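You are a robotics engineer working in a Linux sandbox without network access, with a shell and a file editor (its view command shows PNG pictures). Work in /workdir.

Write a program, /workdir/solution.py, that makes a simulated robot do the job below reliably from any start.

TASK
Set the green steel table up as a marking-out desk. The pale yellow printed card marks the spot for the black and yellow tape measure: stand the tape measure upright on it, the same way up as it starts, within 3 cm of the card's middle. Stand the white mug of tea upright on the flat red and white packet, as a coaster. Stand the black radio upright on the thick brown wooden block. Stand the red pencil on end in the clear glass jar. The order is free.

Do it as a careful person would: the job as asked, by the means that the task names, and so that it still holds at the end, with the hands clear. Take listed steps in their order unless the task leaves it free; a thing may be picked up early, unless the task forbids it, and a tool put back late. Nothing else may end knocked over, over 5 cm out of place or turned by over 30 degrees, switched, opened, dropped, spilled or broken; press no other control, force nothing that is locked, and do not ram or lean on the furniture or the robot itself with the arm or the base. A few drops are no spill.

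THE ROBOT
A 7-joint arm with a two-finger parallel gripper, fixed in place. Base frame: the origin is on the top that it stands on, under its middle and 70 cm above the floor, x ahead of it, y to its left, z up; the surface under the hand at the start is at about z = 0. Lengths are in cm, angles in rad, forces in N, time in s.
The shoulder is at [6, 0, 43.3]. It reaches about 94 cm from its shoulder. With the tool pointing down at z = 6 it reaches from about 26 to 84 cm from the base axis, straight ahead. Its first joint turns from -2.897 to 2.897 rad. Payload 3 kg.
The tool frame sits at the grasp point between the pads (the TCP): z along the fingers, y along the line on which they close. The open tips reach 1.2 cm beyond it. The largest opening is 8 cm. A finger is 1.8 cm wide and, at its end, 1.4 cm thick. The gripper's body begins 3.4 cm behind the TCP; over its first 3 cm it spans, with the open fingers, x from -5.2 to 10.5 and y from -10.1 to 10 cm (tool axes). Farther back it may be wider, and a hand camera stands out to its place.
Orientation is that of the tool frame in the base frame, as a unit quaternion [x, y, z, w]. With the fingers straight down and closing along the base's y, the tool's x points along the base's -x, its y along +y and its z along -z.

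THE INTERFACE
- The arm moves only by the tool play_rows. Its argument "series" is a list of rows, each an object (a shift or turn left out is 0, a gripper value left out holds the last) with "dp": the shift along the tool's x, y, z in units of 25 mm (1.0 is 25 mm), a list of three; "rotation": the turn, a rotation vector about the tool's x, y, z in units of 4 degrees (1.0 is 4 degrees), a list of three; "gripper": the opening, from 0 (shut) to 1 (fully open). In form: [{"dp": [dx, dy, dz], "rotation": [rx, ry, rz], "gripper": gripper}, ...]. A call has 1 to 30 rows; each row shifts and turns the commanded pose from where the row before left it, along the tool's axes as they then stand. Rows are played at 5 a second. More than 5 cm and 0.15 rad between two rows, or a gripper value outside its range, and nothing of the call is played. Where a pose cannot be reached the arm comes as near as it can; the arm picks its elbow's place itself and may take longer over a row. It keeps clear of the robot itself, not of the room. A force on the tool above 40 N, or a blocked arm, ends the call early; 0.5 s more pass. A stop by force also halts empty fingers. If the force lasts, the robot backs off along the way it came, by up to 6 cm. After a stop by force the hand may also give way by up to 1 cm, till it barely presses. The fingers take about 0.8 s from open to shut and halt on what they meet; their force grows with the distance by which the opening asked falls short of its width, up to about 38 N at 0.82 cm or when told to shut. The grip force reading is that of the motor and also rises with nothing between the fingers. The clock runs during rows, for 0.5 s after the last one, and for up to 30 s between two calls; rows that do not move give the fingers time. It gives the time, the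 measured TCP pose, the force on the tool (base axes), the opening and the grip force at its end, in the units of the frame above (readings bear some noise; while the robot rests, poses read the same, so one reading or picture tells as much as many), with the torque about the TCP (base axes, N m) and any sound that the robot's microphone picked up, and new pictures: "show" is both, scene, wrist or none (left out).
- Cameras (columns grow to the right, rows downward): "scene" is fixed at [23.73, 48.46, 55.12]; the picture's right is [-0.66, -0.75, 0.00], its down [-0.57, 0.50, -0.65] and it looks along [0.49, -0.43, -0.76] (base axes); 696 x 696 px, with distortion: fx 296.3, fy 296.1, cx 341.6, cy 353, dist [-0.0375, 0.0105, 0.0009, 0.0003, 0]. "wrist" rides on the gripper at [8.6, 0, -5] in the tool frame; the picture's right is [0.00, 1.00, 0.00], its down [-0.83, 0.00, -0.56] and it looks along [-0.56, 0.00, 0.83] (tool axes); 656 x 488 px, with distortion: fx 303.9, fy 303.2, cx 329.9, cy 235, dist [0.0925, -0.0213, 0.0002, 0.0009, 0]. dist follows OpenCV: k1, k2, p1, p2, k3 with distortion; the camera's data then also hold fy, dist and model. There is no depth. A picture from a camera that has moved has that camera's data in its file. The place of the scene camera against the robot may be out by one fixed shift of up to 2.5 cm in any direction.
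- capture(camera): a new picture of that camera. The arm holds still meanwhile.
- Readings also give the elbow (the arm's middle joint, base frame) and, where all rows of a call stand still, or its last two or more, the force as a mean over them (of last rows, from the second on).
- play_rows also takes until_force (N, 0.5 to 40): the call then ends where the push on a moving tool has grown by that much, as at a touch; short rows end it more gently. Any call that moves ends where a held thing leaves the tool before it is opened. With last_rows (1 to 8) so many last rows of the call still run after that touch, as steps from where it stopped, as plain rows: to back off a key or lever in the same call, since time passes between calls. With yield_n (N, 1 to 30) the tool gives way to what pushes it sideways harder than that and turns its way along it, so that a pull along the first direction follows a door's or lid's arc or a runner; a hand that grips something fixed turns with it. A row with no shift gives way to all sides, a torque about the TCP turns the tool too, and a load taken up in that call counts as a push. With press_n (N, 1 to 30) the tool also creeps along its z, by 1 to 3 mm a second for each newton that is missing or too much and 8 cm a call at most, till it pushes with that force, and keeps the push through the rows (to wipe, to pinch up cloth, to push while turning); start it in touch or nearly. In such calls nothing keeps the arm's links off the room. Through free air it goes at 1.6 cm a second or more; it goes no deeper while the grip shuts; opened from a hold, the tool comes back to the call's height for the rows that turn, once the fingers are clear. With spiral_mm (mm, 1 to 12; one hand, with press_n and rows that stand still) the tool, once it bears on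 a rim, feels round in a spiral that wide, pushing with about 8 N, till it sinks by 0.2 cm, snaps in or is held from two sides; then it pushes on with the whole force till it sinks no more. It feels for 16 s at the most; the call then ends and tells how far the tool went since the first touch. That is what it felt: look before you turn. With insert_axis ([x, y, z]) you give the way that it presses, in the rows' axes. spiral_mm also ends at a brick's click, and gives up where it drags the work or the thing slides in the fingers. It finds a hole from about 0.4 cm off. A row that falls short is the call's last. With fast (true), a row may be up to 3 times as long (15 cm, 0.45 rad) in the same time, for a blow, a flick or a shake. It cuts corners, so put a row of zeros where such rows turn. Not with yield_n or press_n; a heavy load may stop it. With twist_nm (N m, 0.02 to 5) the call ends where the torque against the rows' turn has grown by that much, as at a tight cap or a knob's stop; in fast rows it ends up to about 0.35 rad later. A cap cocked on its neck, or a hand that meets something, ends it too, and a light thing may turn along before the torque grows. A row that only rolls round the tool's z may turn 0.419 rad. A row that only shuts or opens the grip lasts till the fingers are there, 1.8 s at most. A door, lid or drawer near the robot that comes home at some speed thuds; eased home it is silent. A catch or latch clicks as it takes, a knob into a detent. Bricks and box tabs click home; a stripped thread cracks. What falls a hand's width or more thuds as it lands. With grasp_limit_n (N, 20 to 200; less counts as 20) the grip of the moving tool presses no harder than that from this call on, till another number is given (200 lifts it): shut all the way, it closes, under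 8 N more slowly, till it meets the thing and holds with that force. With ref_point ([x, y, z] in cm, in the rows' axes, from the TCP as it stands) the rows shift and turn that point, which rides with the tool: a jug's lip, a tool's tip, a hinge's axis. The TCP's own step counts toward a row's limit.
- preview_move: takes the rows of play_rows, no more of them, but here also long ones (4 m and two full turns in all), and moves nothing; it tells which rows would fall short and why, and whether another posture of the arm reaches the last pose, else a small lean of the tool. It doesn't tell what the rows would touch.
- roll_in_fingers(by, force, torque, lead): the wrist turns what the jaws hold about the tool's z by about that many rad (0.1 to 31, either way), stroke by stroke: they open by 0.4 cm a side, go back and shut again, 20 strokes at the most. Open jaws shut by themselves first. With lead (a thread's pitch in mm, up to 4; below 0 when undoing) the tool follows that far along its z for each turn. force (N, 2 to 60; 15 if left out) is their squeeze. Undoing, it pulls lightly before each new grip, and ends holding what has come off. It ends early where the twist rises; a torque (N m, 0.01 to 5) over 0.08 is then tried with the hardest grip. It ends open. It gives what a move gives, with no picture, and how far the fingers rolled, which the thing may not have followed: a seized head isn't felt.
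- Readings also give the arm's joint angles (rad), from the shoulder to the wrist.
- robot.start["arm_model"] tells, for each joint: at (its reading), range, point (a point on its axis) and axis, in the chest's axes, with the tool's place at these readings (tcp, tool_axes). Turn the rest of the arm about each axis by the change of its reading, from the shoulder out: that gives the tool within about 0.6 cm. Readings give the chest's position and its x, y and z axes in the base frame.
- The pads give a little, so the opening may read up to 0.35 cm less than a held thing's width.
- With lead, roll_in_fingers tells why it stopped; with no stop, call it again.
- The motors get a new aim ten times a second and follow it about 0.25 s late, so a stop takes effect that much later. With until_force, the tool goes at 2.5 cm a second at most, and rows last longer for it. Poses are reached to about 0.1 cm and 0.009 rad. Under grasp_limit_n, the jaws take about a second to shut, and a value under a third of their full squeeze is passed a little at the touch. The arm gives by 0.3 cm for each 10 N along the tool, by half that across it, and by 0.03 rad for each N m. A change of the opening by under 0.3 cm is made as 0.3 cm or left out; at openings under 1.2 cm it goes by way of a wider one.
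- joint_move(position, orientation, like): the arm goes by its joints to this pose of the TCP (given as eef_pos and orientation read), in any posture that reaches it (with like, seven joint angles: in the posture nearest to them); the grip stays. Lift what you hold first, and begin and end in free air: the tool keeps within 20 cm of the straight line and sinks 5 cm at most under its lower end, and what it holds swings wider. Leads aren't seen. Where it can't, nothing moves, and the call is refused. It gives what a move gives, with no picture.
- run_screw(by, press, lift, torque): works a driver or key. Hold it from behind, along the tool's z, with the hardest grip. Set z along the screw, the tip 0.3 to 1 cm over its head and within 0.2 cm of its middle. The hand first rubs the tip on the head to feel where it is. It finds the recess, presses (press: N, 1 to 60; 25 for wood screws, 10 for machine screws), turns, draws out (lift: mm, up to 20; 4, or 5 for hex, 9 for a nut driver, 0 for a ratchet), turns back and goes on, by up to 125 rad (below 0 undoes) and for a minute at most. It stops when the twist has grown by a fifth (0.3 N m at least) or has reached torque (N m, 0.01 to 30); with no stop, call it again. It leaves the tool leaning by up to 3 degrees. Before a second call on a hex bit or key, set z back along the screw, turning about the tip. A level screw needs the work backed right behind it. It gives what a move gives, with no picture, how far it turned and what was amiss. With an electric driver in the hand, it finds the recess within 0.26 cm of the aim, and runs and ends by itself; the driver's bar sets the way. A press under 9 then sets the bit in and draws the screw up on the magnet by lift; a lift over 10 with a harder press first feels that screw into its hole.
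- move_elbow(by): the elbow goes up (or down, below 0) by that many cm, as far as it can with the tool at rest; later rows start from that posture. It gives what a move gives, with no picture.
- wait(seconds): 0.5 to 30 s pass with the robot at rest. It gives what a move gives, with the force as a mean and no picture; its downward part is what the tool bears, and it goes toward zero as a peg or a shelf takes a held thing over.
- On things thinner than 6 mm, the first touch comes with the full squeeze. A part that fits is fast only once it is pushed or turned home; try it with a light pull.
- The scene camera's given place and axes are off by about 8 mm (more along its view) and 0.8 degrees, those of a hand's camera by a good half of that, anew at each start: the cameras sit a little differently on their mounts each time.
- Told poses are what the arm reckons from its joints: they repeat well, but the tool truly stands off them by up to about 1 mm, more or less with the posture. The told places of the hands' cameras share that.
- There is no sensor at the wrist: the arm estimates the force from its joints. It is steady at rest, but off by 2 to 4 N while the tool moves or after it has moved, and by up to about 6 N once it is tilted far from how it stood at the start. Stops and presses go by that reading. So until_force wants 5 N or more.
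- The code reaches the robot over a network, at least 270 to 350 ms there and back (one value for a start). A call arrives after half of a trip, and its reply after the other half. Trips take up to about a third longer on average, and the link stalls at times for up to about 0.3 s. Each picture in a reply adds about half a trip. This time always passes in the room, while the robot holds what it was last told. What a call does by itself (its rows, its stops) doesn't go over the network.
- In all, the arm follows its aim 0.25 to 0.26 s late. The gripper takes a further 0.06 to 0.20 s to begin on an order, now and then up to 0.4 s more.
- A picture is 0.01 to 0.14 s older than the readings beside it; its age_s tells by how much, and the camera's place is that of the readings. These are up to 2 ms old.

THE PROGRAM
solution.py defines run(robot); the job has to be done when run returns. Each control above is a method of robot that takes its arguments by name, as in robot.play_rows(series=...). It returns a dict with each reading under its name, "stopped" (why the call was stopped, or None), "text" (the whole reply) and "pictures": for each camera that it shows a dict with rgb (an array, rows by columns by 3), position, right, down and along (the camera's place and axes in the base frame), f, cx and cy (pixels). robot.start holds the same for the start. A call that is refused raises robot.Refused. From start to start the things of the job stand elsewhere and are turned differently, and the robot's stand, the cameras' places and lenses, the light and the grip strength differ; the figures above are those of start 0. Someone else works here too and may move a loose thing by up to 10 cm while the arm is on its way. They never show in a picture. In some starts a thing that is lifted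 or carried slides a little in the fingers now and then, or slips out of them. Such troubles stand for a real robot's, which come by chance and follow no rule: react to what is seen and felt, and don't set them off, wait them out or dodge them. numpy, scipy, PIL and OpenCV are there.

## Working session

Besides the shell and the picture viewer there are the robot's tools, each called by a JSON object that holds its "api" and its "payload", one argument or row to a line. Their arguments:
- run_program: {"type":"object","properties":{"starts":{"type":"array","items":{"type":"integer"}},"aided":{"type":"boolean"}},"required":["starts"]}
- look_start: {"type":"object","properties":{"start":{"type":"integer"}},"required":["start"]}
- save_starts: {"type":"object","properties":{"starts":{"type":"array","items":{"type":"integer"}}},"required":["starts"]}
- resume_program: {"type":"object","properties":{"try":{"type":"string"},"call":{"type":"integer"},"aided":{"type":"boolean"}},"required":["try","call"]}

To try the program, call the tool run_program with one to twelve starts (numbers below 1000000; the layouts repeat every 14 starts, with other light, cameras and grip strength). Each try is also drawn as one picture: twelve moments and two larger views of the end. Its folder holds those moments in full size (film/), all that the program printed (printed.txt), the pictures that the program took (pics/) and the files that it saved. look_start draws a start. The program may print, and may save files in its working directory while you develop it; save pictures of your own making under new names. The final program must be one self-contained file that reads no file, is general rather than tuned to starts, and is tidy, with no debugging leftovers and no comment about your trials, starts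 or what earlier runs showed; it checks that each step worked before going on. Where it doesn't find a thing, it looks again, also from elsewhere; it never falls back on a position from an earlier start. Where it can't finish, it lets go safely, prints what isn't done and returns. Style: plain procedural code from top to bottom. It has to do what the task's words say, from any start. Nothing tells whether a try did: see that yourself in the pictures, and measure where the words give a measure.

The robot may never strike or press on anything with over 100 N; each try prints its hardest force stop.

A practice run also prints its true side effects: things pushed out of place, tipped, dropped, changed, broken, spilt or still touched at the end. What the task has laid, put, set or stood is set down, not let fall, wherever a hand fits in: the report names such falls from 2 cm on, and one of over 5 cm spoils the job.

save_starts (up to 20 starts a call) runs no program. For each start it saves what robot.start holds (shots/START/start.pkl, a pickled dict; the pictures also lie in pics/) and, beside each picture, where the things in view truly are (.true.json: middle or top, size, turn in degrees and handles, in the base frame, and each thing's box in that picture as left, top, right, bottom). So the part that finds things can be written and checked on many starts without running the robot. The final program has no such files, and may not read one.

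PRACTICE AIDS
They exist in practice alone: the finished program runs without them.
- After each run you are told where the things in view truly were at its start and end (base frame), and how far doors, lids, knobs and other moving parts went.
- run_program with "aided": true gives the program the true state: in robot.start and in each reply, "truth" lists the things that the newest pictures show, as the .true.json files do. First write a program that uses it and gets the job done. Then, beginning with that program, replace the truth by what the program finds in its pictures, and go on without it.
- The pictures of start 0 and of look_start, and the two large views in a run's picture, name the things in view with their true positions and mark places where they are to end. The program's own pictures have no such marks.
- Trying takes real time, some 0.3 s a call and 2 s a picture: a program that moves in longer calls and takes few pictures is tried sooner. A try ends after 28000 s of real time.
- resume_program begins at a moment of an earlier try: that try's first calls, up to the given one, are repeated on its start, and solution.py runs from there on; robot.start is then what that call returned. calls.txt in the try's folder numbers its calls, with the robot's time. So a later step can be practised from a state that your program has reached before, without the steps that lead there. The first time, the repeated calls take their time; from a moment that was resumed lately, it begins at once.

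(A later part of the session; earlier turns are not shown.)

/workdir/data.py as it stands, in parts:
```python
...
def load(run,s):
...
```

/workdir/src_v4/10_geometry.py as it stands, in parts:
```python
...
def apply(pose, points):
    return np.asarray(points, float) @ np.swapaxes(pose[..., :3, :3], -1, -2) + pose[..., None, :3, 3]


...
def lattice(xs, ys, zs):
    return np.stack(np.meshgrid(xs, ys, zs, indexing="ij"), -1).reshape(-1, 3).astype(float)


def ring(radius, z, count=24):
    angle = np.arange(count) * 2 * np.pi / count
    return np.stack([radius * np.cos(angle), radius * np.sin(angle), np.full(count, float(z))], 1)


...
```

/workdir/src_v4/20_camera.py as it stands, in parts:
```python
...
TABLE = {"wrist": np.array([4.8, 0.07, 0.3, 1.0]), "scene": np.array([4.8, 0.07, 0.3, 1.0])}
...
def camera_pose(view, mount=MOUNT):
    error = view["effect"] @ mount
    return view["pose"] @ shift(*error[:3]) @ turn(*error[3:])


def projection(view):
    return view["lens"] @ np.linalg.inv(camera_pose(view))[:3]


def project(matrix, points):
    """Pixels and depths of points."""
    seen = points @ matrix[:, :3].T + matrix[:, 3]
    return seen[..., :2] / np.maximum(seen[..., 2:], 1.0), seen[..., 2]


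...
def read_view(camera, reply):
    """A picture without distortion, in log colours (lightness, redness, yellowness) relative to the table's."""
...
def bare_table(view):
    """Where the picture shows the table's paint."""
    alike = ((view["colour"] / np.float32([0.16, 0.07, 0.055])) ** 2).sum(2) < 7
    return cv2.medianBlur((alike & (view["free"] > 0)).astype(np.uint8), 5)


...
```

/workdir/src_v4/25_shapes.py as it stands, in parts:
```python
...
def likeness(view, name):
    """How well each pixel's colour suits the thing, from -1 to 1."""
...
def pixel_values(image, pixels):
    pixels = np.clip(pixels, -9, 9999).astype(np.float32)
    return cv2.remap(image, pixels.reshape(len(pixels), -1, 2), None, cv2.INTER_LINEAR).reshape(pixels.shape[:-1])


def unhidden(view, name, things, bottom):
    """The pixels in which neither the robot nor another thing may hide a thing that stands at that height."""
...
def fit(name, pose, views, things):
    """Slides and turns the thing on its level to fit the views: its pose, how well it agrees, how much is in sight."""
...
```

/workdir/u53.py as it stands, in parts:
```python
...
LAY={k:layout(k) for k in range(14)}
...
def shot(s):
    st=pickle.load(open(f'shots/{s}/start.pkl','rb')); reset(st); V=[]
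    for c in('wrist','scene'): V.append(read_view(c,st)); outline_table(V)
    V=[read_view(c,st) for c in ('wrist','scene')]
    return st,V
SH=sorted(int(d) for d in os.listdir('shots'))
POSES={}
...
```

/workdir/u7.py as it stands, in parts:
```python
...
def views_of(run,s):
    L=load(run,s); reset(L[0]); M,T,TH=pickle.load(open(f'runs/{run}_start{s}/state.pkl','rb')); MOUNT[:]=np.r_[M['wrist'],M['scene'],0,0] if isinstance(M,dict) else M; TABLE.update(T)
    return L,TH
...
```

View /workdir/v/a.png

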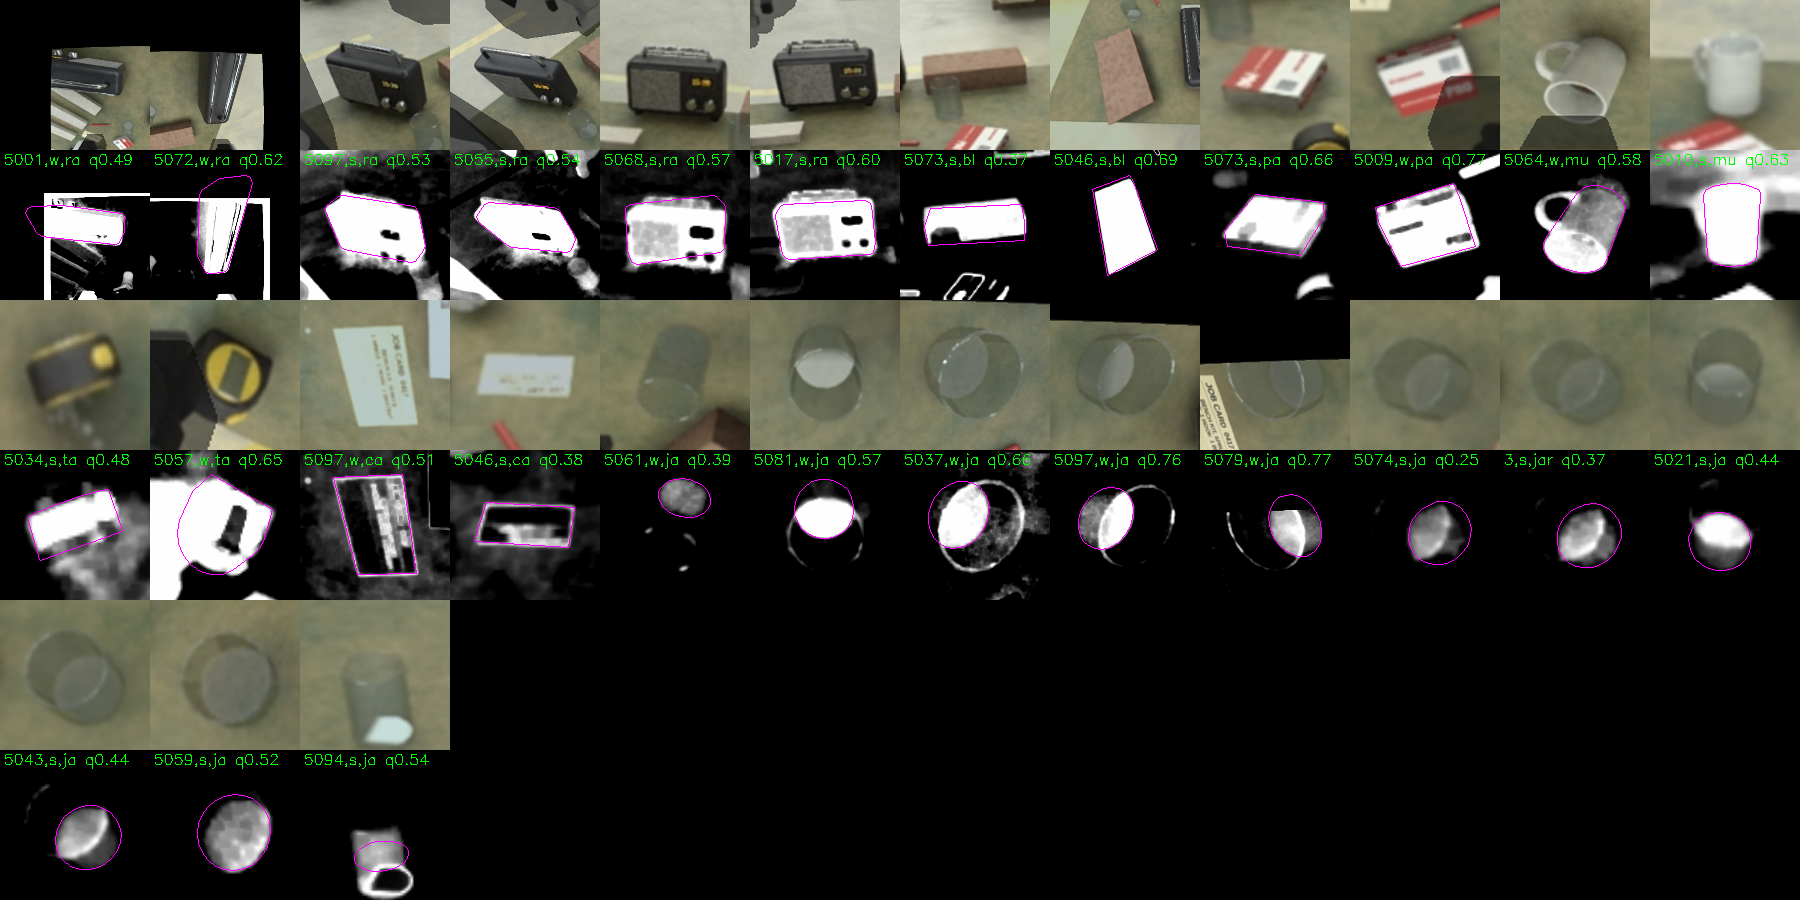

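```bash
cd /workdir && cat > u56.py <<'E'
from u53 import *
R=[]
def med(v,P,pts,free):
    px,_=project(projection(v),apply(P,pts)); ok=pixel_values(free,px[None])[0]>.9
    if ok.sum()<5: return [np.nan]*3
    return [np.median(pixel_values(np.ascontiguousarray(v['colour'][...,k]),px[None])[0][ok]) for k in range(3)]
for s in SH[int(sys.argv[1])::2]:
    st,V=shot(s)
    for v in V:
        T=POSES[s,v['camera']]; t=TABLE[v['camera']][:3]
        f=lambda n,pts: med(v,T[n],pts,unhidden(v,n,T,0))
        e=camera_pose(v)[:3,3]-T['jar'][:3,3]
        bt=bare_table(v)>0; c=v['colour'][bt&(v['table']>0)]
        R.append([s,v['camera']=='wrist',*t,e[2]/np.linalg.norm(e),*f('jar',np.vstack([ring(2.3,.3),ring(1.2,.3)])),*f('pencil',lattice(np.linspace(-4,4,9),(0,),(.8,))),*f('block',lattice(np.linspace(-12,12,9),(-4,0,4),(6,))),*f('packet',lattice(np.linspace(-4,4,9),np.linspace(-4,4,9),(2.5,))),*f('radio',lattice(np.linspace(-11,11,9),(-2.2,2.2),(15.5,))),*c.std(0)])
np.save('v/c%s.npy'%sys.argv[1],np.array(R,float))
E
export OMP_NUM_THREADS=1; (python u56.py 0 &  python u56.py 1; wait); python - <<'E'
import numpy as np
np.set_printoptions(suppress=True,linewidth=200,precision=2)
R=np.vstack([np.load('/workdir/v/c0.npy'),np.load('/workdir/v/c1.npy')])
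N='s w tl tr ty steep jl jr jy pl pr py bl br by kl kr ky rl rr ry sl sr sy'.split()
R=R[(R[:,5]>.5)&np.isfinite(R[:,8])]
for k in range(2,len(N)):
    ok=np.isfinite(R[:,k]); print(N[k],np.percentile(R[ok,k],(0,2,10,50,90,98,100)),'corr jy %.2f'%np.corrcoef(R[ok,k],R[ok,8])[0,1])
E
```

```text
tl [4.6  4.65 4.72 4.83 4.94 5.01 5.08] corr jy 0.14
tr [-0.08 -0.04 -0.01  0.04  0.08  0.11  0.15] corr jy -0.01
ty [0.12 0.17 0.2  0.27 0.34 0.37 0.44] corr jy -0.08
steep [0.54 0.56 0.62 0.79 0.91 0.96 1.  ] corr jy -0.03
jl [-0.29 -0.2  -0.17 -0.06  0.13  0.2   0.31] corr jy -0.77
jr [-0.09 -0.07 -0.07 -0.06 -0.05 -0.04 -0.02] corr jy 0.35
jy [-0.24 -0.22 -0.21 -0.18 -0.15 -0.14 -0.12] corr jy 1.00
pl [-0.31 -0.28 -0.2  -0.05  0.04  0.07  0.2 ] corr jy -0.08
pr [0.39 0.44 0.52 0.65 0.76 0.84 0.87] corr jy 0.12
py [0.03 0.07 0.09 0.14 0.24 0.3  0.32] corr jy 0.15
bl [0.08 0.11 0.14 0.18 0.23 0.28 0.29] corr jy -0.32
br [0.16 0.16 0.17 0.17 0.18 0.18 0.2 ] corr jy 0.09
by [-0.05 -0.04 -0.03 -0.02 -0.01  0.    0.02] corr jy 0.39
kl [-0.01  0.2   0.25  0.4   0.53  0.59  0.65] corr jy -0.10
kr [-0.01  0.03  0.1   0.2   0.3   0.39  0.64] corr jy 0.02
ky [-0.24 -0.23 -0.19 -0.12 -0.05  0.01  0.16] corr jy 0.06
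rl [-0.93 -0.84 -0.79 -0.31 -0.11  0.02  0.15] corr jy -0.22
rr [-0.04 -0.04 -0.03 -0.02 -0.02 -0.01 -0.01] corr jy 0.15
ry [-0.31 -0.3  -0.29 -0.26 -0.24 -0.22 -0.18] corr jy 0.27
sl [0.08 0.09 0.09 0.11 0.13 0.15 0.2 ] corr jy 0.03
sr [0.02 0.02 0.03 0.03 0.04 0.06 0.07] corr jy 0.09
sy [0.03 0.03 0.03 0.04 0.04 0.06 0.06] corr jy 0.05
```

```bash
cd /workdir && cat > u57.py <<'E'
from u53 import *
import re
VAR={'old':lambda l,r,y:[(-0.13-y)/.05,(.5-abs(l))/.1,(.017-r)/.03],
 'a':lambda l,r,y:[(-0.125-y-.1*l)/.05,(.42-abs(l+.06))/.1,(.017-r)/.03],
 'b':lambda l,r,y:[(-0.125-y-.1*l)/.04,(.42-abs(l+.06))/.1,(-.0-r)/.03],
 'c':lambda l,r,y:[(-0.13-y-.15*l)/.04,(.42-abs(l+.06))/.1,(.01-r)/.03],
 'd':lambda l,r,y:[(-0.12-y-.08*l)/.04,(.42-abs(l+.06))/.1,(.01-r)/.03],
 'e':lambda l,r,y:[(-0.13-y-.08*l)/.04,(.45-abs(l+.05))/.1,(.01-r)/.03]}
def setr(v,k):
    likeness(v,'jar'); v['jar']=cv2.morphologyEx(np.clip(np.minimum.reduce(VAR[k](*np.moveaxis(v['colour'],2,0))),-1,1).astype(np.float32),cv2.MORPH_CLOSE,np.ones((3,3)))
def test(V,P,T,tag):
    row=[]
    for k in VAR:
        for v in V: setr(v,k)
        Q,q,si=fit('jar',P,V,T); row.append((q,si,np.linalg.norm((Q-P)[:2,3])))
    if row[0][1]>.5: R.append((tag,row))
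R=[]
for s in SH[int(sys.argv[1])::2]:
    st,V=shot(s)
    for v in V: T=POSES[s,v['camera']]; test([v],T['jar'],T,'shot')
runs=[re.search(r'(\d+)_start(\d+)',f).groups() for f in sorted(glob.glob('runs/01[2349]_start*/dev.txt')+glob.glob('runs/020_start*/dev.txt'))]
for run,s in runs[int(sys.argv[1])::2]:
    s=int(s)
    if s in (133,135): continue
    L,TH=views_of(run,s); J=LAY[s%14]['jar']
    for r in L:
        T=r.get('things') or {}
        if 'pencil' in T and T['pencil'][2,3]>4 and abs(T['pencil'][2,0])>.7 and r['finger_gap']>2: break
        if 'wrist' in (r.get('pictures') or ()): test([read_view('wrist',r)],J,T or LAY[s%14],'far' if r['eef_pos'][2]>30 else 'near')
pickle.dump(R,open('v/j%s.pkl'%sys.argv[1],'wb'))
E
export OMP_NUM_THREADS=1; (python u57.py 0 &  python u57.py 1; wait); cat > u58.py <<'E'
import pickle,numpy as np
np.set_printoptions(suppress=True,linewidth=200,precision=2)
R=pickle.load(open('v/j0.pkl','rb'))+pickle.load(open('v/j1.pkl','rb'))
for tag in ('shot','far','near'):
    A=np.array([r for t,r in R if t==tag]); print(tag,len(A))
    for k in range(A.shape[1]): print('  ',k,'q',np.percentile(A[:,k,0],(0,1,3,10,50)),'err',np.percentile(A[:,k,2],(50,90,97,99,100)))
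E
python u58.py
```

```text
shot 218
   0 q [0.   0.37 0.53 0.9  1.19] err [0.   0.01 0.13 0.56 1.07]
   1 q [0.   0.6  0.8  0.9  1.14] err [0.12 0.26 0.34 0.78 1.52]
   2 q [0.   0.56 0.75 0.88 1.12] err [0.12 0.27 0.4  0.9  1.87]
   3 q [0.   0.55 0.73 0.88 1.08] err [0.14 0.32 0.49 1.07 1.7 ]
   4 q [0.   0.56 0.78 0.88 1.11] err [0.14 0.29 0.41 0.95 2.18]
   5 q [0.   0.52 0.69 0.88 1.17] err [0.06 0.16 0.29 0.76 1.31]
far 252
   0 q [0.23 0.63 0.68 0.94 1.22] err [0.15 0.27 0.35 0.47 0.77]
   1 q [0.31 0.67 0.77 0.9  1.15] err [0.15 0.31 0.42 0.56 0.69]
   2 q [0.29 0.65 0.76 0.9  1.13] err [0.16 0.32 0.47 0.57 0.72]
   3 q [0.25 0.67 0.74 0.89 1.11] err [0.17 0.34 0.48 0.56 0.72]
   4 q [0.32 0.64 0.77 0.89 1.13] err [0.16 0.33 0.45 0.57 0.72]
   5 q [0.24 0.66 0.71 0.91 1.19] err [0.16 0.3  0.41 0.55 0.78]
near 55
   0 q [0.69 0.72 0.74 0.81 1.12] err [0.12 0.24 0.27 0.29 0.29]
   1 q [0.48 0.49 0.51 0.75 0.99] err [0.13 0.34 0.58 0.65 0.7 ]
   2 q [0.49 0.5  0.54 0.75 1.03] err [0.13 0.35 0.47 0.6  0.63]
   3 q [0.43 0.43 0.49 0.66 1.01] err [0.14 0.35 0.66 0.68 0.68]
   4 q [0.51 0.52 0.55 0.76 1.01] err [0.13 0.35 0.47 0.59 0.63]
   5 q [0.57 0.66 0.74 0.79 1.06] err [0.12 0.29 0.36 0.46 0.49]
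```

```bash
cd /workdir && wc -l src/*.py && cat mk.sh && cat src/00_head.py src/10_geometry.py src/20_camera.py
```

```text
    8 src/00_head.py
   52 src/10_geometry.py
  201 src/20_camera.py
  175 src/25_shapes.py
  154 src/27_track.py
  181 src/30_arm.py
  302 src/40_plan.py
  106 src/50_move.py
   93 src/60_look.py
  196 src/70_job.py
   70 src/aided_main.py
   52 src/dev_log.py
    6 src/x_main.py
    7 src/x_rel.py
   20 src/x_slide.py
 1623 total
#!/bin/bash
cd /workdir/src; P=$(ls [0-8]*.py); [ "$1" = final ] || P="$P dev_log.py"; ../build.sh $P; python3 -m pyflakes ../solution.py 2>/dev/null; python3 -c "import ast;ast.parse(open('../solution.py').read())"; wc -l ../solution.py
"""Sets a table up as a marking-out desk: radio on block, mug on packet, tape measure on card, pencil in jar."""

from itertools import combinations, product

import cv2
import numpy as np
from scipy.optimize import least_squares
from scipy.spatial.transform import Rotation
# ---------------------------------------------------------------------------
# Poses are 4 x 4 matrices; lengths are in cm and angles in rad.
# ---------------------------------------------------------------------------

def shift(x=0.0, y=0.0, z=0.0):
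    pose = np.eye(4)
    pose[:3, 3] = x, y, z
    return pose


def turn(x=0.0, y=0.0, z=0.0):
    pose = np.eye(4)
    pose[:3, :3] = Rotation.from_rotvec([x, y, z]).as_matrix()
    return pose


def apply(pose, points):
    return np.asarray(points, float) @ np.swapaxes(pose[..., :3, :3], -1, -2) + pose[..., None, :3, 3]


def wrap(angle):
    return (angle + np.pi) % (2 * np.pi) - np.pi


def rotation_between(a, b):
    """The rotation vector from pose a to pose b, in a's axes."""
    return Rotation.from_matrix(np.swapaxes(a[..., :3, :3], -1, -2) @ b[..., :3, :3]).as_rotvec()


def near(a, b, distance, angle):
    return np.linalg.norm(a[:3, 3] - b[:3, 3]) < distance and np.linalg.norm(rotation_between(a, b)) < angle


def heading(pose, axis=0):
    return np.arctan2(pose[..., 1, axis], pose[..., 0, axis])


def grounded(pose):
    """The pose of a thing set level on the table under where it is."""
    return shift(*pose[:2, 3]) @ turn(z=heading(pose, 1) - np.pi / 2)


def lattice(xs, ys, zs):
    return np.stack(np.meshgrid(xs, ys, zs, indexing="ij"), -1).reshape(-1, 3).astype(float)


def ring(radius, z, count=24):
    angle = np.arange(count) * 2 * np.pi / count
    return np.stack([radius * np.cos(angle), radius * np.sin(angle), np.full(count, float(z))], 1)


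DOWN = turn(y=np.pi)
# ---------------------------------------------------------------------------
# Pictures, and how the cameras truly sit on their mounts
# ---------------------------------------------------------------------------

# The shift and turn of the hand camera, those of the scene camera, and the reading errors of two wrist joints.
MOUNT = np.zeros(14)
TABLE = {"wrist": np.array([4.8, 0.07, 0.3, 1.0]), "scene": np.array([4.8, 0.07, 0.3, 1.0])}

# The map of the table: its first corner, its number of cells and their size.
CORNER, CELLS, CELL = np.array([-20.0, -105.0]), (540, 840), 0.25


def mount_effect(camera, pose, reply):
    """The matrix that makes of MOUNT the shift and the turn of this camera, in its own axes."""
    if camera == "scene":
        return np.eye(6, 14, 6)
    _, points, axes = forward(np.array([reply["joint angles"]], float))
    twists = np.array([np.cross(axes[0, 4:6], pose[:3, 3] - points[0, 4]), axes[0, 4:6]]) @ pose[:3, :3]
    return np.hstack([np.eye(6, 12), np.hstack(twists).T])


def camera_pose(view, mount=MOUNT):
    error = view["effect"] @ mount
    return view["pose"] @ shift(*error[:3]) @ turn(*error[3:])


def projection(view):
    return view["lens"] @ np.linalg.inv(camera_pose(view))[:3]


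def project(matrix, points):
    """Pixels and depths of points."""
    seen = points @ matrix[:, :3].T + matrix[:, 3]
    return seen[..., :2] / np.maximum(seen[..., 2:], 1.0), seen[..., 2]


def paint(image, matrix, points, value, margin=0):
    """Fills the outline of the convex body round the points."""
    pixels, depth = project(matrix, points)
    if (depth > 1).sum() > 2:
        outline = cv2.convexHull(np.round(pixels[depth > 1] * 8).astype(np.int32))
        cv2.fillConvexPoly(image, outline, value, shift=3)
        if margin:
            cv2.polylines(image, [outline], True, value, 2 * margin, shift=3)


def robot_bodies(reply, camera):
    """Convex bodies that cover the parts of the robot that the camera may see."""
    tool, gap = tool_pose(reply), reply["finger_gap"]
    finger = [lattice((-0.95, 0.95), (gap / 2, gap / 2 + 1.5), (1.2, -1.5)),
              np.vstack([lattice((-1, 1), (gap / 2, gap / 2 + 1.9), (-1.0,)),
                         lattice((-1.2, 1.2), (gap / 2, gap / 2 + 3.6), (-3.6,))])]
    bodies = [apply(tool, part * (1, side, 1)) for part in finger for side in (1, -1)]
    if camera == "scene":
        joints = np.array([reply["joint angles"]], float)
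        middles, radii = arm_balls(joints)
        middles, radii = [*middles[0], ARM["shoulder"], (6, 0, 10)], [*radii, 11, 10]
        ball = np.vstack([ring(np.cos(angle), np.sin(angle), 10) for angle in np.linspace(-1.3, 1.3, 5)])
        balls = [middle + 1.2 * size * ball for middle, size in zip(middles, radii)]
        bodies += [np.vstack(pair) for pair in zip(balls, balls[1:])] + [apply(tool, PALM * (1.15, 1.15, 1))]
    return bodies


def read_view(camera, reply):
    """A picture without distortion, in log colours (lightness, redness, yellowness) relative to the table's."""
    picture = reply["pictures"][camera]
    lens = np.array([[picture["f"], 0, picture["cx"]], [0, picture.get("fy", picture["f"]), picture["cy"]], [0, 0, 1]])
    pose = shift(*picture["position"])
    pose[:3, :3] = Rotation.from_matrix(np.array([picture["right"], picture["down"], picture["along"]]).T).as_matrix()
    rgb = np.asarray(picture["rgb"], np.float32)
    maps = cv2.initUndistortRectifyMap(lens, np.array(picture.get("dist", np.zeros(5)), float), None, lens,
                                       rgb.shape[1::-1], cv2.CV_32FC1)
    level = np.log(cv2.remap(cv2.GaussianBlur(rgb, (0, 0), 0.6), *maps, cv2.INTER_LINEAR) + 8)
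    colour = level @ np.float32([[1 / 3, 1, 0.5], [1 / 3, -1, 0.5], [1 / 3, 0, -1]])
    free = cv2.erode(cv2.remap(np.ones(rgb.shape[:2], np.uint8), *maps, cv2.INTER_NEAREST), np.ones((3, 3)))
    view = dict(camera=camera, lens=lens, pose=pose, effect=mount_effect(camera, pose, reply), tool=tool_pose(reply), free=free)
    for body in robot_bodies(reply, camera):
        paint(free, projection(view), body, 0, 4)
    view["table"] = np.zeros_like(free)
    paint(view["table"], projection(view), table_points(), 1)
    samples = colour[::4, ::4][(free & view["table"])[::4, ::4] > 0]
    view["colour"] = colour - table_colour(camera, samples, pose[2, 3]).astype(np.float32)
    return view


def table_colour(camera, samples, height):
    """The table's colour in a picture: its hue is a mean over all pictures, its lightness follows the exposure."""
    known = TABLE[camera]
    colour, hue_spread = known[:3], 0.05 if known[3] > 1 else 0.09
    for _ in range(8):
        weight = np.exp(-0.5 * (((samples - colour) / (0.2, hue_spread, hue_spread)) ** 2).sum(1))
        colour = (weight @ samples + 10 * known[:3]) / (weight.sum() + 10)
    area = weight.sum() * (height / 80) ** 2
    TABLE[camera] = np.append(np.average([known[:3], colour], 0, (known[3], area)), known[3] + area)
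    return np.append(colour[0], TABLE[camera][1:3])


def table_points():
    """Points all over the table top, as far as it is known."""
    outline = TABLE["outline"]
    edge = np.vstack([np.linspace(a, b, 12) for a, b in zip(outline, np.roll(outline, 1, 0))])
    middle = outline.mean(0)
    return np.pad(np.vstack([middle + share * (edge - middle) for share in (1, 0.7, 0.4)]), ((0, 0), (0, 1)))


def table_cells(margin):
    """The table top on the map at half its resolution, widened by the margin."""
    cells = np.zeros((CELLS[0] // 2, CELLS[1] // 2), np.uint8)
    corners = ((TABLE["outline"] - CORNER)[:, ::-1] / (2 * CELL)).astype(np.int32)
    cv2.fillConvexPoly(cells, corners, 1)
    cv2.polylines(cells, [corners], True, int(margin > 0), int(abs(margin) / CELL))
    return cells


def outline_table(views):
    """Outlines the table: the largest patch of its paint, and those nearby that the hand camera saw more than once."""
    sharp = np.array([sharpness(view, 4) > 1 for view in views])
    hits = sharp * [from_above(view, bare_table(view).astype(np.float32), step=4) for view in views]
    seen = sharp * [from_above(view, view["free"].astype(np.float32), step=4) for view in views]
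    twice = sum(hit for hit, view in zip(hits, views) if view["camera"] == "wrist") > 1.5
    painted, certain = (cv2.morphologyEx(cells.astype(np.uint8), cv2.MORPH_OPEN, np.ones((5, 5))) for cells in
                        (hits.sum(0) > 0.5 * seen.sum(0) + 0.2, twice & (hits.sum(0) > 0.75 * seen.sum(0))))
    if painted.any():
        parts = cv2.connectedComponents(painted)[1]
        largest = (parts == 1 + np.bincount(parts.ravel())[1:].argmax()).astype(np.uint8)
        cells = np.argwhere(largest | certain & cv2.dilate(largest, np.ones((41, 41))))
        TABLE["outline"] = cv2.convexHull(cell_places(4 * cells).astype(np.float32))[:, 0].astype(float)


def cell_places(cells):
    return CORNER + CELL * np.asarray(cells, float)


def from_above(view, image, height=0.0, step=1):
    """The image as it falls on the level plane at the given height, in the map's cells (rows x, columns y)."""
    cell = CELL * step
    plane = np.array([[0, cell, CORNER[0]], [cell, 0, CORNER[1]], [0, 0, height], [0, 0, 1]])
    matrix, size = projection(view) @ plane, (CELLS[1] // step, CELLS[0] // step)
    flat = cv2.warpPerspective(image, matrix, size, flags=cv2.INTER_LINEAR | cv2.WARP_INVERSE_MAP)
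    flat[matrix[2, 0] * np.arange(size[0]) + matrix[2, 1] * np.arange(size[1])[:, None] + matrix[2, 2] < 2] = 0
    return flat


def sharpness(view, step=1):
    """For each cell of the map, about how many pixels the view spends on a centimetre there."""
    eye = camera_pose(view)[:3, 3]
    x, y = (CORNER[k] + CELL * step * np.arange(CELLS[k] // step, dtype=np.float32) - eye[k] for k in (0, 1))
    return (view["lens"][0, 0] * eye[2] / (x[:, None] ** 2 + y ** 2 + eye[2] ** 2)).astype(np.float32)


def bare_table(view):
    """Where the picture shows the table's paint."""
    alike = ((view["colour"] / np.float32([0.16, 0.07, 0.055])) ** 2).sum(2) < 7
    return cv2.medianBlur((alike & (view["free"] > 0)).astype(np.uint8), 5)


def blotches(view):
    """The fine pattern of the table's paint from above, and where it is seen."""
    seen = from_above(view, cv2.erode(bare_table(view), np.ones((5, 5))).astype(np.float32)) > 0.99
    seen = (seen & (sharpness(view) > 1.7)).astype(np.float32)
    flat = from_above(view, view["colour"] @ np.float32([0.5, 1, 0])) * seen
    fine, coarse = (cv2.GaussianBlur(flat, (0, 0), size) / (cv2.GaussianBlur(seen, (0, 0), size) + 1e-3)
                    for size in (1, 6))
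    return (fine - coarse) * seen, seen


def match_blotches(first, second, search, half=14):
    """Pairs of places at which two views show the same patch of the table."""
    both = cv2.blur(first[1] * second[1], (2 * half + 1, 2 * half + 1), borderType=cv2.BORDER_CONSTANT)
    wide, pairs = half + search, []
    for i, j in np.argwhere(both[wide:-wide:half, wide:-wide:half] > 0.97) * half + wide:
        fit = cv2.matchTemplate(second[0][i - wide:i + wide + 1, j - wide:j + wide + 1],
                                first[0][i - half:i + half + 1, j - half:j + half + 1], cv2.TM_CCOEFF_NORMED)
        a, b = np.unravel_index(fit.argmax(), fit.shape)
        if fit[a, b] > 0.72 and 0 < a < 2 * search and 0 < b < 2 * search:
            finer = [(low - high) / (2 * (low + high - 2 * top) - 1e-9)
                     for low, top, high in (fit[a - 1:a + 2, b], fit[a, b - 1:b + 2])]
            pairs.append([(i, j), (i + a - search + finer[0], j + b - search + finer[1])])
    return cell_places(np.reshape(pairs, (-1, 2, 2)))


def calibrate(views):
    """Corrects the cameras' mounts so that all views agree on the blotches of the table's paint."""
    for search in (18, 8):
        flats, poses, links = [blotches(view) for view in views], [camera_pose(view) for view in views], []
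        for i, j in combinations(range(len(views)), 2):
            if "wrist" in (views[i]["camera"], views[j]["camera"]):
                places = np.pad(match_blotches(flats[i], flats[j], search), ((0, 0), (0, 0), (0, 1)))
                links.append([(k, apply(np.linalg.inv(poses[k]), places[:, side])) for side, k in enumerate((i, j))])

        def mismatch(mount):
            eyes = [camera_pose(view, mount) for view in views]
            errors = [mount * np.repeat([0.1, 5, 0.03, 2, 30], (3, 3, 3, 3, 2))]
            for link in links:
                rays = [(eyes[k][:3, 3], directions @ eyes[k][:3, :3].T) for k, directions in link]
                first, second = (eye[:2] - ray[:, :2] * eye[2] / ray[:, 2:] for eye, ray in rays)
                errors.append((first - second).ravel())
            return np.concatenate(errors)

        MOUNT[:] = least_squares(mismatch, MOUNT, loss="cauchy", f_scale=search / 60,
                                 x_scale=np.repeat([1, 0.02, 1, 0.02], (3, 3, 3, 5))).x
```

```bash
cd /workdir && cat src/25_shapes.py
```

```text
# ---------------------------------------------------------------------------
# Finding things
# ---------------------------------------------------------------------------

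def box(x, y, low, high, bevel=0.0):
    """The corners of a box with these half sizes and heights, its edges rounded by the bevel."""
    cuts = bevel * np.array([*(1 - np.eye(3)), *(0.3 + 0.7 * np.eye(3))]) if bevel else np.zeros((1, 3))
    corners = [lattice((-1, 1), (-1, 1), (-1, 1)) * (np.array([x, y, (high - low) / 2]) - cut) for cut in cuts]
    return np.vstack(corners) + (0, 0, (high + low) / 2)


DOME = [(-3.4, 0), (3.4, 0)] + [(3.4 * np.cos(a), 3.2 + 3.4 * np.sin(a)) for a in np.linspace(0, np.pi, 11)]
MUG_HANDLE = np.array([(4.9, 0, 8.1), (6, 0, 8), (6.9, 0, 7), (7.1, 0, 5.7), (6.8, 0, 4.4), (5.9, 0, 3.1), (4.9, 0, 2.6)])

# The convex body by which each thing is known, in its own frame, and the smaller parts that stand out from it.
BODY = {
    "radio": box(12.8, 4.2, 0.9, 15.55, 1.6),
    "block": box(14, 7, 0, 6),
    "packet": box(5.5, 5.5, 0, 2.5),
    "mug": np.vstack([ring(3.65, 0), ring(4.05, 9.55)]),
    "tape": np.array([(x, y, z) for x, z in DOME for y in (-1.6, 1.6)]),
    "card": box(6.35, 3.8, 0, 0.1),
    "pencil": box(5.5, 0.65, 0, 0.8, 0.25),
    "jar": ring(3.17, 0.3),
}
PARTS = {"radio": box(9.6, 0.7, 15, 19.1), "mug": box(1.9, 0.8, 2, 8.6) + (5.7, 0, 0),
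         "jar": np.vstack([ring(3.5, 0), ring(3.5, 9)])}
PLATE = lattice(np.linspace(-20.5, 16, 6), np.linspace(-15, 22.5, 6), (0, 10.3))


def likeness(view, name):
    """How well each pixel's colour suits the thing, from -1 to 1."""
    if name not in view:
        light, red, yellow = np.moveaxis(view["colour"], 2, 0)
        is_grey = np.minimum((-0.13 - yellow) / 0.05, (0.1 - red) / 0.04)
        is_black = np.minimum((-0.158 - yellow - 0.19 * light) / 0.075, (0.12 - red) / 0.04)
        is_tea = np.minimum((red - 0.06) / 0.04, (-0.5 - light) / 0.2)
        is_yellow = np.minimum((yellow - 0.15) / 0.07, (0.25 - red) / 0.05)
        rules = {
            "radio": np.minimum(is_black, (0.38 - light) / 0.12),
            "block": np.minimum.reduce([(red - 0.105) / 0.04, (0.33 - red) / 0.05, (0.16 - yellow) / 0.05]),
            "packet": np.maximum(is_grey, (red - 0.24) / 0.1),
            "mug": np.maximum(is_grey, is_tea),
            "tape": np.maximum(np.minimum(is_black, -light / 0.12), is_yellow),
            "card": np.minimum.reduce([(light - 0.22) / 0.2, (yellow + 0.21) / 0.05, (0.09 - red) / 0.04]),
            "pencil": (red - 0.32) / 0.12,
            "jar": np.minimum.reduce([(-0.13 - yellow) / 0.05, (0.5 - np.abs(light)) / 0.1, (0.017 - red) / 0.03]),
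        }
        for key, rule in rules.items():
            view[key] = cv2.morphologyEx(np.clip(rule, -1, 1).astype(np.float32), cv2.MORPH_CLOSE, np.ones((3, 3)))
    return view[name]


def pixel_values(image, pixels):
    pixels = np.clip(pixels, -9, 9999).astype(np.float32)
    return cv2.remap(image, pixels.reshape(len(pixels), -1, 2), None, cv2.INTER_LINEAR).reshape(pixels.shape[:-1])


def unhidden(view, name, things, bottom):
    """The pixels in which neither the robot nor another thing may hide a thing that stands at that height."""
    free, matrix = view["free"].copy(), projection(view)
    paint(free, matrix, PLATE, 0, 2)
    for other, pose in things.items():
        if other != name and (name, other) != ("pencil", "jar"):
            for body in (apply(pose, shapes[other]) for shapes in (BODY, PARTS) if other in shapes):
                if body[:, 2].max() > bottom + 0.3:
                    paint(free, matrix, body, 0, 2)
    return free.astype(np.float32)


def outline(matrix, body, count=64):
    """Points along the outline of a convex body as a camera sees it, and the outward ways in the picture."""
    pixels, depth = project(matrix, body)
    body, pixels = body[depth > 1.5], pixels[depth > 1.5]
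    if len(body) < 4:
        return np.zeros((0, 3)), np.zeros((0, 2))
    first = cv2.convexHull(pixels.astype(np.float32), returnPoints=False)[:, 0]
    second = np.roll(first, -1)
    ends = np.append(0, np.cumsum(np.linalg.norm(body[second] - body[first], axis=1)))
    side, share = np.divmod(np.interp((np.arange(count) + 0.5) / count * ends[-1], ends, np.arange(len(ends))), 1)
    first, second = first[side.astype(int)], second[side.astype(int)]
    way = pixels[second] - pixels[first]
    way = way[:, ::-1] * (1, -1) / np.maximum(np.linalg.norm(way, axis=1, keepdims=True), 1e-6)
    return body[first] + share[:, None] * (body[second] - body[first]), way


def find_edges(view, free, name, pose, reach):
    """Seeks the thing's edge across its outline: the points in sight, their ways, and the edge's offset and strength."""
    matrix = projection(view)
    points, ways = outline(matrix, apply(pose, BODY[name]))
    pixels, depth = project(matrix, points)
    if len(points):
        across = pixels[:, None] + np.arange(-4, 5, 2)[:, None] * ways[:, None]
        rays = camera_pose(view)[:3, 3] - points
        steep = rays[:, 2] / np.linalg.norm(rays, axis=1) > (0.45 if name in ("jar", "card") else 0.15)
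        shown = steep & (pixel_values(free, across).min(1) > 0.9)
        points, ways, pixels, depth = points[shown], ways[shown], pixels[shown], depth[shown]
    if not len(points):
        return points, ways, depth, depth, depth
    size = depth / view["lens"][0, 0]
    step = np.clip(reach / size / 8, 1.0 if name == "jar" else 0.6, 4)
    across = pixels[:, None] + (np.arange(-11, 12) * step[:, None])[..., None] * ways[:, None]
    kernel = np.float32([[1, 1, 1, 0, -1, -1, -1]]) / 3
    drop = cv2.filter2D(pixel_values(likeness(view, name), across), -1, kernel)
    drop = (drop * cv2.erode(pixel_values(free, across), np.ones((1, 7))))[:, 3:-3]
    best = np.argmax(drop * (1 - 0.4 * (np.arange(-8, 9) / 8) ** 2), 1)
    peak = np.maximum(drop - 0.6 * drop[np.arange(len(best)), best][:, None], 0)
    peak = peak * (np.abs(np.arange(17) - best[:, None]) < 3) + 1e-6
    offset = peak @ np.arange(-8, 9) / peak.sum(1) * step * size
    return points, ways, size, offset, drop[np.arange(len(best)), best]


def fit(name, pose, views, things):
    """Slides and turns the thing on its level to fit the views: its pose, how well it agrees, how much is in sight."""
    frees = [unhidden(view, name, things, pose[2, 3]) for view in views]
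    for reach in (2.0, 1.2, 0.7, 0.5):
        normal, pull = 4 * np.eye(3), np.zeros(3)
        nudges = np.array([pose @ nudge @ np.linalg.inv(pose) for nudge in (shift(x=0.01), shift(y=0.01), turn(z=0.0015))])
        for view, free in zip(views, frees):
            points, ways, size, offset, strength = find_edges(view, free, name, pose, reach)
            slide = project(projection(view), apply(nudges, points))[0] - project(projection(view), points)[0]
            slope = (slide * ways).sum(2) * size / 0.01
            weight = np.clip(strength - 0.4, 0, 1) / (1 + (2.5 * offset / reach) ** 2) / (0.01 + size ** 2)
            normal += slope * weight @ slope.T
            pull += slope * weight @ offset
        x, y, spin = np.clip(np.linalg.solve(normal, pull), -reach, reach)
        pose = pose @ shift(x, y) @ turn(z=0.0 if name in ("mug", "jar") else 0.15 * spin)
    return (pose, *agreement(name, pose, views, frees))


def agreement(name, pose, views, frees):
    """How well the views bear a pose out, from 0 to 1, and how many whole outlines they show together."""
    middle, score, total, sight = apply(pose, BODY[name]).mean(0), 0.0, 1e-9, 0.0
    for view, free in zip(views, frees):
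        points, _, size, offset, strength = find_edges(view, free, name, pose, 0.6)
        if len(points):
            inner = project(projection(view), middle + np.array([0.4, 0.75])[:, None, None] * (points - middle))[0]
            shown = pixel_values(free, inner)
            filled = (1.7 + np.sum(shown * np.clip(pixel_values(likeness(view, name), inner) + 0.6, 0, 1))) / (2 + shown.sum())
            edged = np.clip((strength - 0.2) / 0.5, 0, 1) * (np.abs(offset) < 0.25 + 1.5 * size)
            weight = 1 / (0.1 + size)
            score, total, sight = score + filled * weight @ edged, total + weight.sum(), sight + len(points) / 64
    faint = name in ("card", "jar") or name == "mug" and pose[2, 3] > 1
    return score / total * (1.3 if faint else 1.0), sight


def candidates(name, views, things, bottom, within=None, count=4):
    """The places on the table where the colours seen from above best match the thing's footprint."""
    heights = np.linspace(*np.percentile(BODY[name][:, 2], (0, 100)), 11)[[1, 5, 8]] + bottom
    filled, seen = 0.0, 1e-3
    for view in views:
        free = unhidden(view, name, things, bottom)
        shown = np.array([from_above(view, free, z, 2) for z in heights])
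        layers = [from_above(view, np.where(free > 0, likeness(view, name), 1), z, 2) for z in heights]
        weight = shown.mean(0) ** 3 * np.minimum(sharpness(view, 2), 6)
        filled, seen = filled + weight * np.where(shown > 0.5, layers, 1).min(0), seen + weight
    filled = (filled / (seen + 0.3)).astype(np.float32)
    middle, scores = 36, []
    yaws = np.arange(1 if name in ("mug", "jar") else 18) * np.pi / 18
    for yaw in yaws:
        corners = apply(turn(z=yaw), BODY[name])[:, 1::-1] / (2 * CELL) + middle
        inside = np.zeros((2 * middle + 1,) * 2, np.float32)
        cv2.fillConvexPoly(inside, cv2.convexHull(np.round(corners * 8).astype(np.int32)), 1, shift=3)
        around = cv2.dilate(inside, np.ones((9, 9))) - cv2.dilate(inside, np.ones((3, 3)))
        inside = cv2.erode(inside, np.ones((1, 1) if name == "pencil" else (3, 3)))
        scores.append(cv2.filter2D(filled, -1, inside / inside.sum() - 0.7 * around / around.sum()))
    best, poses = np.max(scores, 0) * table_cells(11 if name in ("radio", "block") else 3), []
    if within:
        places = cell_places(2 * np.moveaxis(np.indices(best.shape), 0, 2))
        best *= np.linalg.norm(places - things[name][:2, 3], axis=2) < within
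    while len(poses) < count and best.max() > 0.3:
        i, j = np.unravel_index(best.argmax(), best.shape)
        poses.append(shift(*cell_places((2 * i, 2 * j)), bottom) @ turn(z=yaws[np.argmax([s[i, j] for s in scores])]))
        cv2.circle(best, (int(j), int(i)), 8, 0, -1)
    return poses
```

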